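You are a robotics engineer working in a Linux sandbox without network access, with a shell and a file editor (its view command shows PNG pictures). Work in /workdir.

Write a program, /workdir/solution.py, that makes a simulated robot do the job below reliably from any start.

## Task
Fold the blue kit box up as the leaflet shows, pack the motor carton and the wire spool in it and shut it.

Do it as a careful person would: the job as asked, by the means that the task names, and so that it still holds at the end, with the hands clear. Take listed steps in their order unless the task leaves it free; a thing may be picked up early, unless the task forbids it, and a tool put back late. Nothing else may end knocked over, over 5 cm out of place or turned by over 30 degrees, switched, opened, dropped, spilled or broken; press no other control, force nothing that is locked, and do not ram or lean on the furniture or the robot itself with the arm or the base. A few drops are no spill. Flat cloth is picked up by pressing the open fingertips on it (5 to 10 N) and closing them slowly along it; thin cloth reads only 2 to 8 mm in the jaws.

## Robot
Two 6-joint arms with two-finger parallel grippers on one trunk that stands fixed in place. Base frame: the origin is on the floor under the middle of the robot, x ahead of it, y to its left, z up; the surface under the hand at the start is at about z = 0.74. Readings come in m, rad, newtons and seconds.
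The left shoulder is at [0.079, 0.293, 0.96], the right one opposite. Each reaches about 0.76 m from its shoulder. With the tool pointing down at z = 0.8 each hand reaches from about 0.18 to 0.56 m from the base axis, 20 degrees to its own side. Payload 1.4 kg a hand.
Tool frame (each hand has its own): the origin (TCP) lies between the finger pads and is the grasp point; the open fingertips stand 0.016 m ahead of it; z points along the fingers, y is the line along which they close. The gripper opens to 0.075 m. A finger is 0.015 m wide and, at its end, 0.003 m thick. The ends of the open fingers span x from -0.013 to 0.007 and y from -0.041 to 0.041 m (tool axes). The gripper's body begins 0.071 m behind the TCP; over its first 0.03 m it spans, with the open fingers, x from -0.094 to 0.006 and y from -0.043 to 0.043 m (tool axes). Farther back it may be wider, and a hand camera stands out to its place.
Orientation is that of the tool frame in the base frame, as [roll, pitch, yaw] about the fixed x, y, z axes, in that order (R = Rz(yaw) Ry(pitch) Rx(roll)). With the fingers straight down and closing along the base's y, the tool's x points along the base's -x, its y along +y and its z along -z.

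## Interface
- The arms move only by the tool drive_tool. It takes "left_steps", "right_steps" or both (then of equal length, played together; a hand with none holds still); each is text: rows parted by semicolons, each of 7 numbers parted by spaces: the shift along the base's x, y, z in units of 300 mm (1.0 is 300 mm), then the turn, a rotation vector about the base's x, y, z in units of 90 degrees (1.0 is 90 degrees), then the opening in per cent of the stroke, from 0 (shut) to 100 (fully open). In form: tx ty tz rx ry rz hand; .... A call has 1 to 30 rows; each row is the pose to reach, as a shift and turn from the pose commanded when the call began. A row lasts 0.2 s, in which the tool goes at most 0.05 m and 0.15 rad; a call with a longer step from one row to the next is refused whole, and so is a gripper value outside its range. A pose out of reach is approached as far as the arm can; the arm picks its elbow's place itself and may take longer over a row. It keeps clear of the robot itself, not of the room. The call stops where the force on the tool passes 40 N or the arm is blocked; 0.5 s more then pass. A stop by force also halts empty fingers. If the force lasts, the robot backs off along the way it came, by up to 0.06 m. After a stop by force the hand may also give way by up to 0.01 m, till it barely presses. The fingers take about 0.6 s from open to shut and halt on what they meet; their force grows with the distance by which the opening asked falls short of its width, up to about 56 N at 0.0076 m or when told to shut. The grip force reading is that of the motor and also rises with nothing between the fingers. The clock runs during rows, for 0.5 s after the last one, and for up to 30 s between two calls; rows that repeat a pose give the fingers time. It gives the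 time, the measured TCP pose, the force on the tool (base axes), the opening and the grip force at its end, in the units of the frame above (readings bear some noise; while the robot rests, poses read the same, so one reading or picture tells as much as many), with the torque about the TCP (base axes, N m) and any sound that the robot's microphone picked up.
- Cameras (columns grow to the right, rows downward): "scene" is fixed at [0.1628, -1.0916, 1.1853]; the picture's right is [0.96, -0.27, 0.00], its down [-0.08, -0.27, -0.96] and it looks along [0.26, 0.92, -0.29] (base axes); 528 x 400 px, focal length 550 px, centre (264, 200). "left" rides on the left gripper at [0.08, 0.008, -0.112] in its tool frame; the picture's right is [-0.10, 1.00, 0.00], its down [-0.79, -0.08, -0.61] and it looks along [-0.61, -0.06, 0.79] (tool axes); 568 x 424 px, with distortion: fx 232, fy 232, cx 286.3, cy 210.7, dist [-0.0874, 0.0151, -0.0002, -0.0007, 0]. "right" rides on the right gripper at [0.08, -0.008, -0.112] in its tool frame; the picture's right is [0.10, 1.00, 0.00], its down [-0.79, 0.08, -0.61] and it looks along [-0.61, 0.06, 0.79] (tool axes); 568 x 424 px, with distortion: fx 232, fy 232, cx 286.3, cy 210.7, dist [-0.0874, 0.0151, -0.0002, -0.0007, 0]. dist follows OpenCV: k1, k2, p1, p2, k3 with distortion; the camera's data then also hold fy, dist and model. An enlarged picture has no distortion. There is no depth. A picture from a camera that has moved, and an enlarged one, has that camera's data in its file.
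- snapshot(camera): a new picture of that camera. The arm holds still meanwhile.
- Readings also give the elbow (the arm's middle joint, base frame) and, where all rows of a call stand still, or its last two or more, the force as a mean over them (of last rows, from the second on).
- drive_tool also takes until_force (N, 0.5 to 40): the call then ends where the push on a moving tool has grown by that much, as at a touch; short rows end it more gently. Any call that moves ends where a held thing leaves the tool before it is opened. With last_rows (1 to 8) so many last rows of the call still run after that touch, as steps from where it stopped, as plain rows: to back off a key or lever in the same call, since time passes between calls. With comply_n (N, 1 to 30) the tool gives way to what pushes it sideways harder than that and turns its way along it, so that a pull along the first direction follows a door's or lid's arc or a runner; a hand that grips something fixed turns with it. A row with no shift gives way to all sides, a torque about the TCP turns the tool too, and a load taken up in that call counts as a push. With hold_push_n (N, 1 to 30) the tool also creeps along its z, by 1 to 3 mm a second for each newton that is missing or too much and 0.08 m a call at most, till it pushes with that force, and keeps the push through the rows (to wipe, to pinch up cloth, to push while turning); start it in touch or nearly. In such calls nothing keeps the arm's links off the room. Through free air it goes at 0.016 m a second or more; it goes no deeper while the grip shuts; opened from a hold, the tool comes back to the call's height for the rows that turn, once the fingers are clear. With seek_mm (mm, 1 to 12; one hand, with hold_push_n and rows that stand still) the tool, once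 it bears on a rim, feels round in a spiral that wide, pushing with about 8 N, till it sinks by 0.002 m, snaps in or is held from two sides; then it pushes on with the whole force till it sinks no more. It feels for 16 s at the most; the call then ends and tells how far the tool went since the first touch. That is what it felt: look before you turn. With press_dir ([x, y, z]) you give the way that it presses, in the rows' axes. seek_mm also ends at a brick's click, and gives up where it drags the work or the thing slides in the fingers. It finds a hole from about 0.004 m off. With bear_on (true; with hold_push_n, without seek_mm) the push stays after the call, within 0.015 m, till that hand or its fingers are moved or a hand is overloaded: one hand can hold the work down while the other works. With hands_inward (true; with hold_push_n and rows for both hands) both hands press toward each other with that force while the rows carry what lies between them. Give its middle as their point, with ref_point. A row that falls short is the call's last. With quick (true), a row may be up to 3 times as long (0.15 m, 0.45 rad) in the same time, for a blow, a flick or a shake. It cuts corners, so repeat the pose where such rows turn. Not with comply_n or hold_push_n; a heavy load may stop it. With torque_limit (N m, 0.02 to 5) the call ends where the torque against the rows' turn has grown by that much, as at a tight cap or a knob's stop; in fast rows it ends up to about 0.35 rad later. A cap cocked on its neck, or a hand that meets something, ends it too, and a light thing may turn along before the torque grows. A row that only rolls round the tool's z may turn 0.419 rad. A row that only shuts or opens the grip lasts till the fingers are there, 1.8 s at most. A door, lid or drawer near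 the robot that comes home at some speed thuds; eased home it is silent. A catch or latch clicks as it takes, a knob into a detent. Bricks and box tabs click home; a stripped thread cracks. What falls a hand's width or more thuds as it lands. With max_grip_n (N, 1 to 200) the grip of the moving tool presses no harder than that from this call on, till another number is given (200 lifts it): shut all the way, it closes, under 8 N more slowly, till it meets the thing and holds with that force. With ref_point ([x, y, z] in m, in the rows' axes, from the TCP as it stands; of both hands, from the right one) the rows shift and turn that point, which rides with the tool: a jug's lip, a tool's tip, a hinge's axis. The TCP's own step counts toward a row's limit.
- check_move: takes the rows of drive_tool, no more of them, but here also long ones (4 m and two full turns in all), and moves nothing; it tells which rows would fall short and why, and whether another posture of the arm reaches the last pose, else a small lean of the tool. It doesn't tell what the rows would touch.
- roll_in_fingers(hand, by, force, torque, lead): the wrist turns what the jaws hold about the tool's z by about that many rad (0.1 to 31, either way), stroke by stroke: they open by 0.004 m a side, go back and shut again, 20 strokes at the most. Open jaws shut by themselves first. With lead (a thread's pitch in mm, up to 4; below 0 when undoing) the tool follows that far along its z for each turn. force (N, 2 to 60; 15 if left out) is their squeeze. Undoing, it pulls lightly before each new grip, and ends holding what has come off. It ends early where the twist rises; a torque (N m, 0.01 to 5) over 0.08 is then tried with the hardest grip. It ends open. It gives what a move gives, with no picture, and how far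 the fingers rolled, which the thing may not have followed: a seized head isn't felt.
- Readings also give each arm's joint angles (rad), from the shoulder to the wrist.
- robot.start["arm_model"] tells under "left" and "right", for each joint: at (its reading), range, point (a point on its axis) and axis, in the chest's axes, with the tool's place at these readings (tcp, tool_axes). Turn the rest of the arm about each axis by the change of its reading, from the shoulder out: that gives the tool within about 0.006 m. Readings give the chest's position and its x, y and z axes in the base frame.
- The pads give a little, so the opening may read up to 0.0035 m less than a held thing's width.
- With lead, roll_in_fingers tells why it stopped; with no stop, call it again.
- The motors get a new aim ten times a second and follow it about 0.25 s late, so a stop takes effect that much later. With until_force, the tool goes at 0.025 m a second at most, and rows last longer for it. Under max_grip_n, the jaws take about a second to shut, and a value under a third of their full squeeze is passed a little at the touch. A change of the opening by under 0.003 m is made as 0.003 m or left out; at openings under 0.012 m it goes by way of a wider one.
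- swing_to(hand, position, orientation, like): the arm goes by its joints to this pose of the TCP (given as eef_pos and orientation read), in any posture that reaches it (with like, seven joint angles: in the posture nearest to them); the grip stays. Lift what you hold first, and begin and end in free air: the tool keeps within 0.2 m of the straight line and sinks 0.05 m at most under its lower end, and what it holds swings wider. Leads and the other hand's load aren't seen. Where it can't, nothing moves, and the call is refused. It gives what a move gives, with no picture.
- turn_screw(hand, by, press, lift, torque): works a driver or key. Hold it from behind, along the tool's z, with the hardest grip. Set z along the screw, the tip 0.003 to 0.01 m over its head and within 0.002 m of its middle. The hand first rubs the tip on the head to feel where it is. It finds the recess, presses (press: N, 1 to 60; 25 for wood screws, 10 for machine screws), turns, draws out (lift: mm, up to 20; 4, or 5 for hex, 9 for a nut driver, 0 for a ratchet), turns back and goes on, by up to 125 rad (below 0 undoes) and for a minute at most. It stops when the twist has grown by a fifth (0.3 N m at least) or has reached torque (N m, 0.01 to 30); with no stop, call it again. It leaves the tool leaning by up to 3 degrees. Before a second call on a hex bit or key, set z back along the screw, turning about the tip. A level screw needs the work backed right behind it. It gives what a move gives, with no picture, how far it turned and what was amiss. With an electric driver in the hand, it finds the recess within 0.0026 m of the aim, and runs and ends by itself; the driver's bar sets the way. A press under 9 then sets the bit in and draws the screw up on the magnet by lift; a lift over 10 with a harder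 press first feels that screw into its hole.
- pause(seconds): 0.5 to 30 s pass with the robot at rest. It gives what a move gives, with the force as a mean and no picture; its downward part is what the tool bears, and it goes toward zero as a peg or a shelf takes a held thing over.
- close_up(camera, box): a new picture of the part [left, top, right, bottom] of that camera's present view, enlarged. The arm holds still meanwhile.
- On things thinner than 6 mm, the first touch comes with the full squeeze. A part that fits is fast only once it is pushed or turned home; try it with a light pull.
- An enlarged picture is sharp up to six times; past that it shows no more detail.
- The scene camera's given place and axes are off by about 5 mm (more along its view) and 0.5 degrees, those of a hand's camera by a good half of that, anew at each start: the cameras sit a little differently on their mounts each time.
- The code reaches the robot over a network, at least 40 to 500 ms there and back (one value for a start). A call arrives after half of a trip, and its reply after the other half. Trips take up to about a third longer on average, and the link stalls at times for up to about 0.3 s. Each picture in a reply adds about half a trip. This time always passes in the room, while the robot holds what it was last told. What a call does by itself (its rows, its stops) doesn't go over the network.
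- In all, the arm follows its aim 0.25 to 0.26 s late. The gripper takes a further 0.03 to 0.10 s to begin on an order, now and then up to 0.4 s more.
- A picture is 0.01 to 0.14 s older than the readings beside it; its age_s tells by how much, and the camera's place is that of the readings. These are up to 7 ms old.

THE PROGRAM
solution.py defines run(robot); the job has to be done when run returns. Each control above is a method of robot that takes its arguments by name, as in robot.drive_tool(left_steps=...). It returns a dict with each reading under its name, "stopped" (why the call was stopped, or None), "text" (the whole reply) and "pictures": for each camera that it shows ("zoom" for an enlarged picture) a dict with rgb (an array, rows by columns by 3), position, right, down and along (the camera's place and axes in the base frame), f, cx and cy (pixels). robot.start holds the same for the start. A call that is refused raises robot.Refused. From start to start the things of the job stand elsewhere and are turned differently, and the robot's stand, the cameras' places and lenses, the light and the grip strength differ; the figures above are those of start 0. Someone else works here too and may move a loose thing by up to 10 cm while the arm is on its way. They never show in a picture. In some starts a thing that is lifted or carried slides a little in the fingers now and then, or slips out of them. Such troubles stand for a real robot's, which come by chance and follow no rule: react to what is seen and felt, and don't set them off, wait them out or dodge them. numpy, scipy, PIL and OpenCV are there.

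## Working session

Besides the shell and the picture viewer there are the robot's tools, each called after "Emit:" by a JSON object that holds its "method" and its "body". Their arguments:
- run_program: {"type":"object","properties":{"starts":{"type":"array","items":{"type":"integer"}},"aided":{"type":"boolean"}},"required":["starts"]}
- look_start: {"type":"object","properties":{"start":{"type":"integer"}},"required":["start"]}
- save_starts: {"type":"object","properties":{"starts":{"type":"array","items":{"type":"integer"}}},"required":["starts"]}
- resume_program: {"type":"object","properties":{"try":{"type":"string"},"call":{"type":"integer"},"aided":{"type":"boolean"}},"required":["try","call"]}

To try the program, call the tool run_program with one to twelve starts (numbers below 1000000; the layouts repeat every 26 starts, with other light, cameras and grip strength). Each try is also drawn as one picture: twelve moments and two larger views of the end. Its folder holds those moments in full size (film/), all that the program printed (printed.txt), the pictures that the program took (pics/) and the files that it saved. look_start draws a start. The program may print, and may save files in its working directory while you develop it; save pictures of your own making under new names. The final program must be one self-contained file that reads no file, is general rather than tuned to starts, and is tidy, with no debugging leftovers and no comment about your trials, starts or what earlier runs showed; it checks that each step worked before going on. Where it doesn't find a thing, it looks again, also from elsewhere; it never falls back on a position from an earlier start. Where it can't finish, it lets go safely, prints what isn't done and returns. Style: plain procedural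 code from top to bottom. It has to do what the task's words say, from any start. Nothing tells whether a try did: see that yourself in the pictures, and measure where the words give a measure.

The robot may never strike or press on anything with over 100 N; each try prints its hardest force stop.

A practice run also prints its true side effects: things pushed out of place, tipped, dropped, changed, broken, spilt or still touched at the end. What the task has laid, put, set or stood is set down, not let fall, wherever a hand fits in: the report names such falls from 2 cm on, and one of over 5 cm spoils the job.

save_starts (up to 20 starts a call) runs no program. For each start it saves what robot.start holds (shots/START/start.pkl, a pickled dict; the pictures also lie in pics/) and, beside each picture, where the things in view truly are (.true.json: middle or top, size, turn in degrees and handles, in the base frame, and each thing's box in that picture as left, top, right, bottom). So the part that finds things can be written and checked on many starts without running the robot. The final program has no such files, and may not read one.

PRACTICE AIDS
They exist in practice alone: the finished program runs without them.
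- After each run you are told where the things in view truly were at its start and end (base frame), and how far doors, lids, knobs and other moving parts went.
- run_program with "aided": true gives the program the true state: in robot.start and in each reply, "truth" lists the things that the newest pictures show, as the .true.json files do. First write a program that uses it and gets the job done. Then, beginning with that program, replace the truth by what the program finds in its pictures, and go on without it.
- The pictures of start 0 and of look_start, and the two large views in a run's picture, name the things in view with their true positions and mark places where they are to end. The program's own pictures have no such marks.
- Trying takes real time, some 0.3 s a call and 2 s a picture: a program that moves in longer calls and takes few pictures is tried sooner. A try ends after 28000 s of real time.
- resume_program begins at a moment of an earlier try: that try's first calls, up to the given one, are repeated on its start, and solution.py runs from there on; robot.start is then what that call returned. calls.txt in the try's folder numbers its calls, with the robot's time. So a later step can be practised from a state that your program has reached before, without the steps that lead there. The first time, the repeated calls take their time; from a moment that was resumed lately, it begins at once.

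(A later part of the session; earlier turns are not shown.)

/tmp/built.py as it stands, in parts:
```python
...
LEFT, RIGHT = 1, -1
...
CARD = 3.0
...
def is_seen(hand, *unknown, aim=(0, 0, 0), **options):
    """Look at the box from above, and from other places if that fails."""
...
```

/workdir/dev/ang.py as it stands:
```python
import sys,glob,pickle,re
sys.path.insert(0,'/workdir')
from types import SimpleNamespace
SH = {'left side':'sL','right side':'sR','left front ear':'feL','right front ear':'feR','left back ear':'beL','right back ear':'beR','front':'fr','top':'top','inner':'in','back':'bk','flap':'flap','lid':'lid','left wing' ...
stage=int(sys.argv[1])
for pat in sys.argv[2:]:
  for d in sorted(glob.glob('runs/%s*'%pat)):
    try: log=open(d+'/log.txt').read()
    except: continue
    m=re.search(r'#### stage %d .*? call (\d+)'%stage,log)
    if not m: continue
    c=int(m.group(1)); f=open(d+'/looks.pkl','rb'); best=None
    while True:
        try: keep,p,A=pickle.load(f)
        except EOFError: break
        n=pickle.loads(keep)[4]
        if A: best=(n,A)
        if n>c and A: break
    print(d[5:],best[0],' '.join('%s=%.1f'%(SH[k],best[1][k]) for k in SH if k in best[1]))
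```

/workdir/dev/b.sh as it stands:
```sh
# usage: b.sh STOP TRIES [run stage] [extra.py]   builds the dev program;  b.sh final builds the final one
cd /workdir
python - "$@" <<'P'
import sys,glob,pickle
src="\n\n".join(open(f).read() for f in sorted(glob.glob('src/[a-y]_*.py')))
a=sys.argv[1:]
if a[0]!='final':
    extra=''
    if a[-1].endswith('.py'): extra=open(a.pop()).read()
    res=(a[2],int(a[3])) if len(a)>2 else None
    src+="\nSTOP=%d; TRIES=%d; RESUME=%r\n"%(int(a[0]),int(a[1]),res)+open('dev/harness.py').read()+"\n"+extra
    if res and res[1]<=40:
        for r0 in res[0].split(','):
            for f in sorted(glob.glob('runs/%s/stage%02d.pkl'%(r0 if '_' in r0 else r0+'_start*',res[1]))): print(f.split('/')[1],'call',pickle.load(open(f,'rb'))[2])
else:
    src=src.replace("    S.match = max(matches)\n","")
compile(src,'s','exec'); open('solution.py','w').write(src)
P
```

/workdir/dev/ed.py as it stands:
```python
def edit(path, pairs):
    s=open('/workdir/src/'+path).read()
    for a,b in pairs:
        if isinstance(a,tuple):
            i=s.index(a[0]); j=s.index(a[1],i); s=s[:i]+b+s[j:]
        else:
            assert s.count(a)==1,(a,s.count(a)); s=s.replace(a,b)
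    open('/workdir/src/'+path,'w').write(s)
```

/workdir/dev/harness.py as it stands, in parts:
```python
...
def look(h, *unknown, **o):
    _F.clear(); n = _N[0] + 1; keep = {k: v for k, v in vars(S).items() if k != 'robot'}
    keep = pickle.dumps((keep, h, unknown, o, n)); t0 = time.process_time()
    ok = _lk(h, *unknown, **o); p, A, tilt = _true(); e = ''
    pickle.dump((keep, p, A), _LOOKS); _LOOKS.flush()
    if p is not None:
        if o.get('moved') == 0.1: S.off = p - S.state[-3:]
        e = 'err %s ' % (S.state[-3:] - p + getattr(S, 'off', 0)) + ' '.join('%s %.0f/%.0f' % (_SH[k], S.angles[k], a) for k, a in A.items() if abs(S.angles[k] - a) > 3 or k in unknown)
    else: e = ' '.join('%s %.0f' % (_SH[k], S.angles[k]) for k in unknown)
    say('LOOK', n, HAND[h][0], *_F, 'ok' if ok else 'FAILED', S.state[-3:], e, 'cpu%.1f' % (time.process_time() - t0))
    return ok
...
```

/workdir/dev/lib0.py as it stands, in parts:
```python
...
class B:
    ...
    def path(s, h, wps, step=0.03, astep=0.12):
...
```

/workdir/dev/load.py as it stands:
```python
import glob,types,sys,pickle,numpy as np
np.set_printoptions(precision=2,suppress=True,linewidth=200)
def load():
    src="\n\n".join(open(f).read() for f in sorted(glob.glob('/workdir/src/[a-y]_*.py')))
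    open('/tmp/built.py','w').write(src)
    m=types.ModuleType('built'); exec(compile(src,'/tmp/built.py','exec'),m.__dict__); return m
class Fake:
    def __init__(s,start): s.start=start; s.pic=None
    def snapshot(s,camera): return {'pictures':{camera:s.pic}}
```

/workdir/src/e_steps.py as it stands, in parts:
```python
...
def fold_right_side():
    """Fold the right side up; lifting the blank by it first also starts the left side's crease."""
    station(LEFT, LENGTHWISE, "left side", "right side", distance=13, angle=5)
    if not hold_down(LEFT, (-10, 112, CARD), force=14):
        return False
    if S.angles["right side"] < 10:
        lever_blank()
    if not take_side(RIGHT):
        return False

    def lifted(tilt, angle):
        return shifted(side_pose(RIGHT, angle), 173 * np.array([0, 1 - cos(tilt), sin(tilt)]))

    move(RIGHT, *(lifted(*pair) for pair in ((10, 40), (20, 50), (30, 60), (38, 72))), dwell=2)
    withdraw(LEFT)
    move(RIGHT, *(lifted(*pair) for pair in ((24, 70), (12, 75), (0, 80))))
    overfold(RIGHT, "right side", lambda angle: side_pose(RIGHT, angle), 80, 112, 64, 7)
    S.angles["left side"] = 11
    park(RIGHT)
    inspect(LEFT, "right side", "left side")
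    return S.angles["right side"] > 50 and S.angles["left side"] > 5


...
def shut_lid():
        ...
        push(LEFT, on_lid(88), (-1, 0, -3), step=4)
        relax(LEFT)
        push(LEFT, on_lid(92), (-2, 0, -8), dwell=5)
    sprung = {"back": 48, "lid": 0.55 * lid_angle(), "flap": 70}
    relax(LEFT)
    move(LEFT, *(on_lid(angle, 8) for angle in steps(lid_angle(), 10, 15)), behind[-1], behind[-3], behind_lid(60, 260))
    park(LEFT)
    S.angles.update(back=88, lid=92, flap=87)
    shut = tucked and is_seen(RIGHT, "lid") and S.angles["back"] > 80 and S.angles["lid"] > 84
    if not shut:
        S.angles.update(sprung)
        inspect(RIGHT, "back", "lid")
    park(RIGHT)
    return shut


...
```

```bash
cd /workdir; for s in 42 44; do ls runs/093_start$s/pics | tail -4; done; for s in 2 3 5 8 11 13 15; do grep LOOK runs/090_start$s/log.txt | tail -1; done; python dev/ang.py 24 090 | head; cat dev/mont.py | head -20; cat dev/lk.py
```

```text
610_right.json
610_right.png
641_right.json
641_right.png
591_right.json
591_right.png
622_right.json
622_right.png
LOOK 603 r 187/0.85 ok [431.8 -59.6 103.4] err [0.7 0.2 0.7] beL 96/90 lid 95/94 cpu1.0
LOOK 574 r 187/0.84 ok [431.5 -58.2 103.3] err [0.9 0.2 0.2] wR 93/89 lid 96/93 beL 94/90 cpu1.0
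LOOK 624 r 189/0.81 ok [433.8 -57.6 103.1] err [-0.6  0.6  0.6] beL 96/89 lid 96/91 wR 93/88 flap 84/88 cpu1.0
LOOK 597 r 187/0.80 ok [429.1 -55.7 103.5] err [1.2 2.  0.8] wR 92/88 lid 96/94 beL 95/89 cpu1.0
LOOK 579 r 187/0.79 ok [433.3 -62.3 103.7] err [-0.1  0.6  0.3] beL 93/90 lid 96/94 wR 95/90 cpu0.9
LOOK 563 r 187/0.81 ok [431.5 -57.9 103.3] err [ 1.8 -0.4  0.7] lid 95/92 beL 97/90 cpu1.2
LOOK 601 r 190/0.86 ok [432.2 -59.9 103.2] err [2.9 3.  0.7] beL 94/89 lid 97/95 wR 94/89 cpu1.0
import sys,cv2,numpy as np,glob
# usage: mont.py out cols scale gamma files...
out,cols,sc,gam=sys.argv[1],int(sys.argv[2]),float(sys.argv[3]),float(sys.argv[4])
fs=sys.argv[5:]
ims=[]
for f in fs:
    a=cv2.imread(f); a=(255*(a/255.)**gam).astype(np.uint8)
    a=cv2.resize(a,None,fx=sc,fy=sc,interpolation=cv2.INTER_AREA if sc<1 else cv2.INTER_CUBIC)
    cv2.putText(a,f.split('/')[-1][:-4],(4,14),0,0.5,(0,0,255),1); ims.append(a)
H=max(a.shape[0] for a in ims); W=max(a.shape[1] for a in ims)
rows=(len(ims)+cols-1)//cols
M=np.zeros((rows*H,cols*W,3),np.uint8)
for i,a in enumerate(ims): M[i//cols*H:i//cols*H+a.shape[0], i%cols*W:i%cols*W+a.shape[1]]=a
cv2.imwrite(out,M)
# lk.py run call [call...]  replays looks offline and draws the fit to /tmp/m.png
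import sys; sys.path.insert(0,'/workdir/dev')
from load import *
import json,cv2,os
from PIL import Image
def looks(run):
    d='/workdir/runs/'+run
    calls=[int(l.split()[0]) for l in open(d+'/calls.txt') if 'snapshot' in l]
    pics=sorted(p for p in glob.glob(d+'/pics/*.png') if ('left' in p or 'right' in p) and not os.path.basename(p).startswith('000'))
    pic=dict(zip(calls[::-1],pics[::-1])); f=open(d+'/looks.pkl','rb')
    while True:
        try: keep,p,A=pickle.load(f)
        except EOFError: return
        keep,h,unknown,o,n=pickle.loads(keep); yield n,keep,h,unknown,o,p,A,pic[n]
def setup(m,keep,path):
    j=json.load(open(path[:-3]+'json')); j=j.get('camera',j) if isinstance(j.get('camera'),dict) else j; j['rgb']=np.array(Image.open(path).convert('RGB'))
    vars(m.S).update(keep); m.S.robot=Fake(None); m.S.robot.pic=j; return j
def draw(m,h,j):
    pic=m.take_picture(h); R,t=m.box_in_camera(h,pic,m.S.state); im=cv2.resize(((j['rgb']/255.)**0.7*255).astype('u1'),None,fx=1.5,fy=1.5)
    _,px,out,_=m.visible_rims(pic,R,t,m.S.angles); off,found=m.find_rims(pic,px,out,3)
    for p,f in zip(px,found): cv2.circle(im,tuple(np.round((p+0.5)*1.5-0.5).astype(int).tolist()),1,(0,255,0) if f else (255,0,0),-1)
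    return im
if __name__=='__main__':
    m=load(); ims=[]; want=[int(a) for a in sys.argv[2:]]
    for n,keep,h,unknown,o,p,A,path in looks(sys.argv[1]):
        if n in want:
            j=setup(m,keep,path); before=dict(m.S.angles); ok=m.look(h,*unknown,**o)
            print(n,ok,unknown,m.S.state[-3:],' '.join('%s %.0f>%.0f/%s'%(k,before[k],a,'%.0f'%A[k] if k in A else '?') for k,a in m.S.angles.items() if abs(a-A.get(k,before[k]))>2))
            ims.append(draw(m,h,j))
    while len(ims)>2 and len(ims)%2: ims.append(ims[0]*0)
    Image.fromarray(np.hstack(ims) if len(ims)<3 else np.vstack([np.hstack(ims[i:i+2]) for i in range(0,len(ims),2)])).save('/tmp/m.png')
```

```bash
cd /workdir; python dev/lk.py 090_start5 624; cp /tmp/m.png /tmp/m1.png; python dev/mont.py /tmp/m2.png 2 1 0.7 runs/093_start42/pics/641_right.png /tmp/m1.png
```

```text
624 True ('lid',) [433.79 -57.57 103.13] top 84>84/87 inner 95>95/92 lid 92>96/91 flap 87>84/88 left back ear 96>96/89 right wing 93>93/88
```

View /tmp/m2.png

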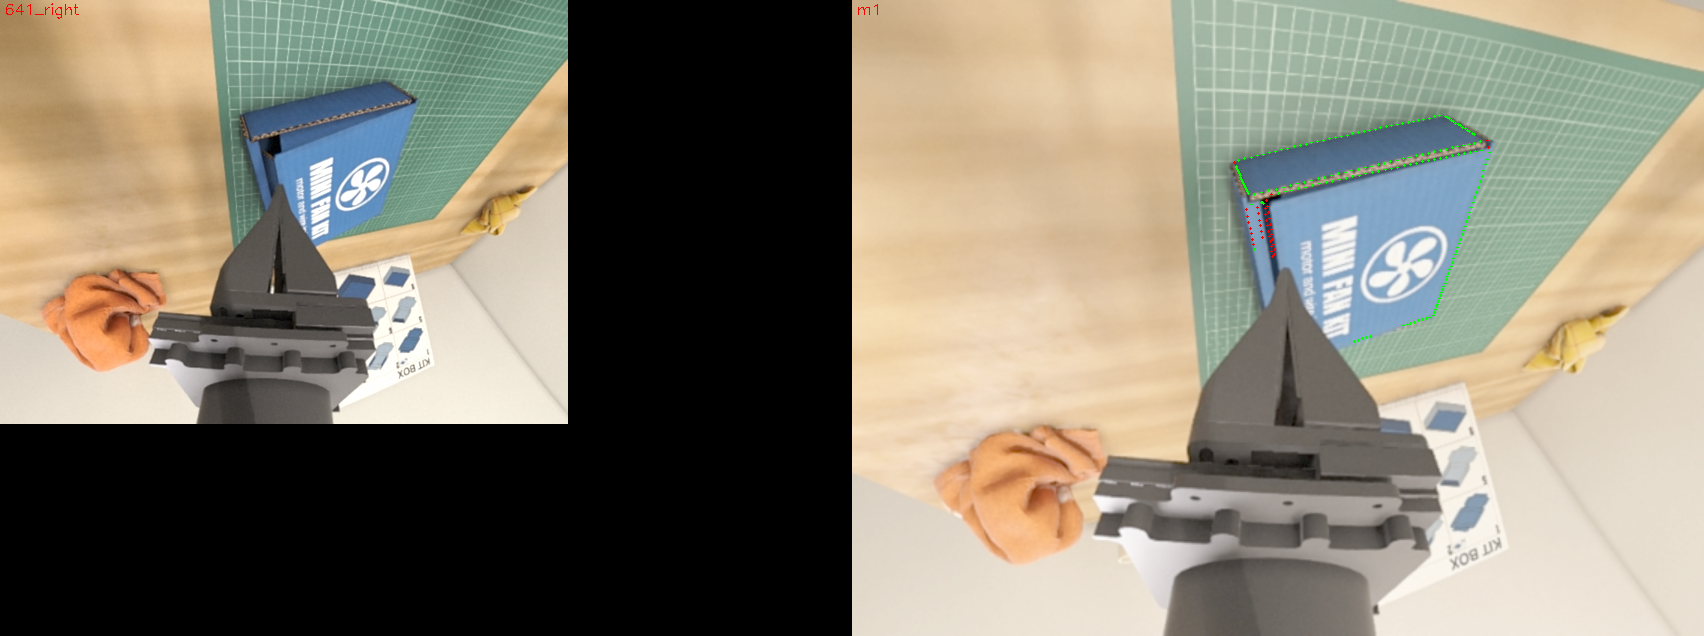

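```bash
cd /workdir; cat > /tmp/e1.py <<'E'
import sys; sys.path.insert(0,'/workdir/dev')
from ed import edit
edit('e_steps.py', [
('is_seen(RIGHT, "lid") and','is_seen(RIGHT, "lid", aim=(30, -100, 45)) and'),
('(-10, 112, CARD), force=14','(-10, 109, CARD), force=14'),
])
E
python /tmp/e1.py; sed -i "s/if abs(S.angles\[k\] - a) > 3 or k in unknown)/if abs(S.angles[k] - a) > 3 or k in unknown or (k in ('back', 'flap') and 'lid' in unknown))/" dev/harness.py; sh dev/b.sh 24 3; python dev/dry.py 23 24 | tail -8
```

```text
(no output)
```

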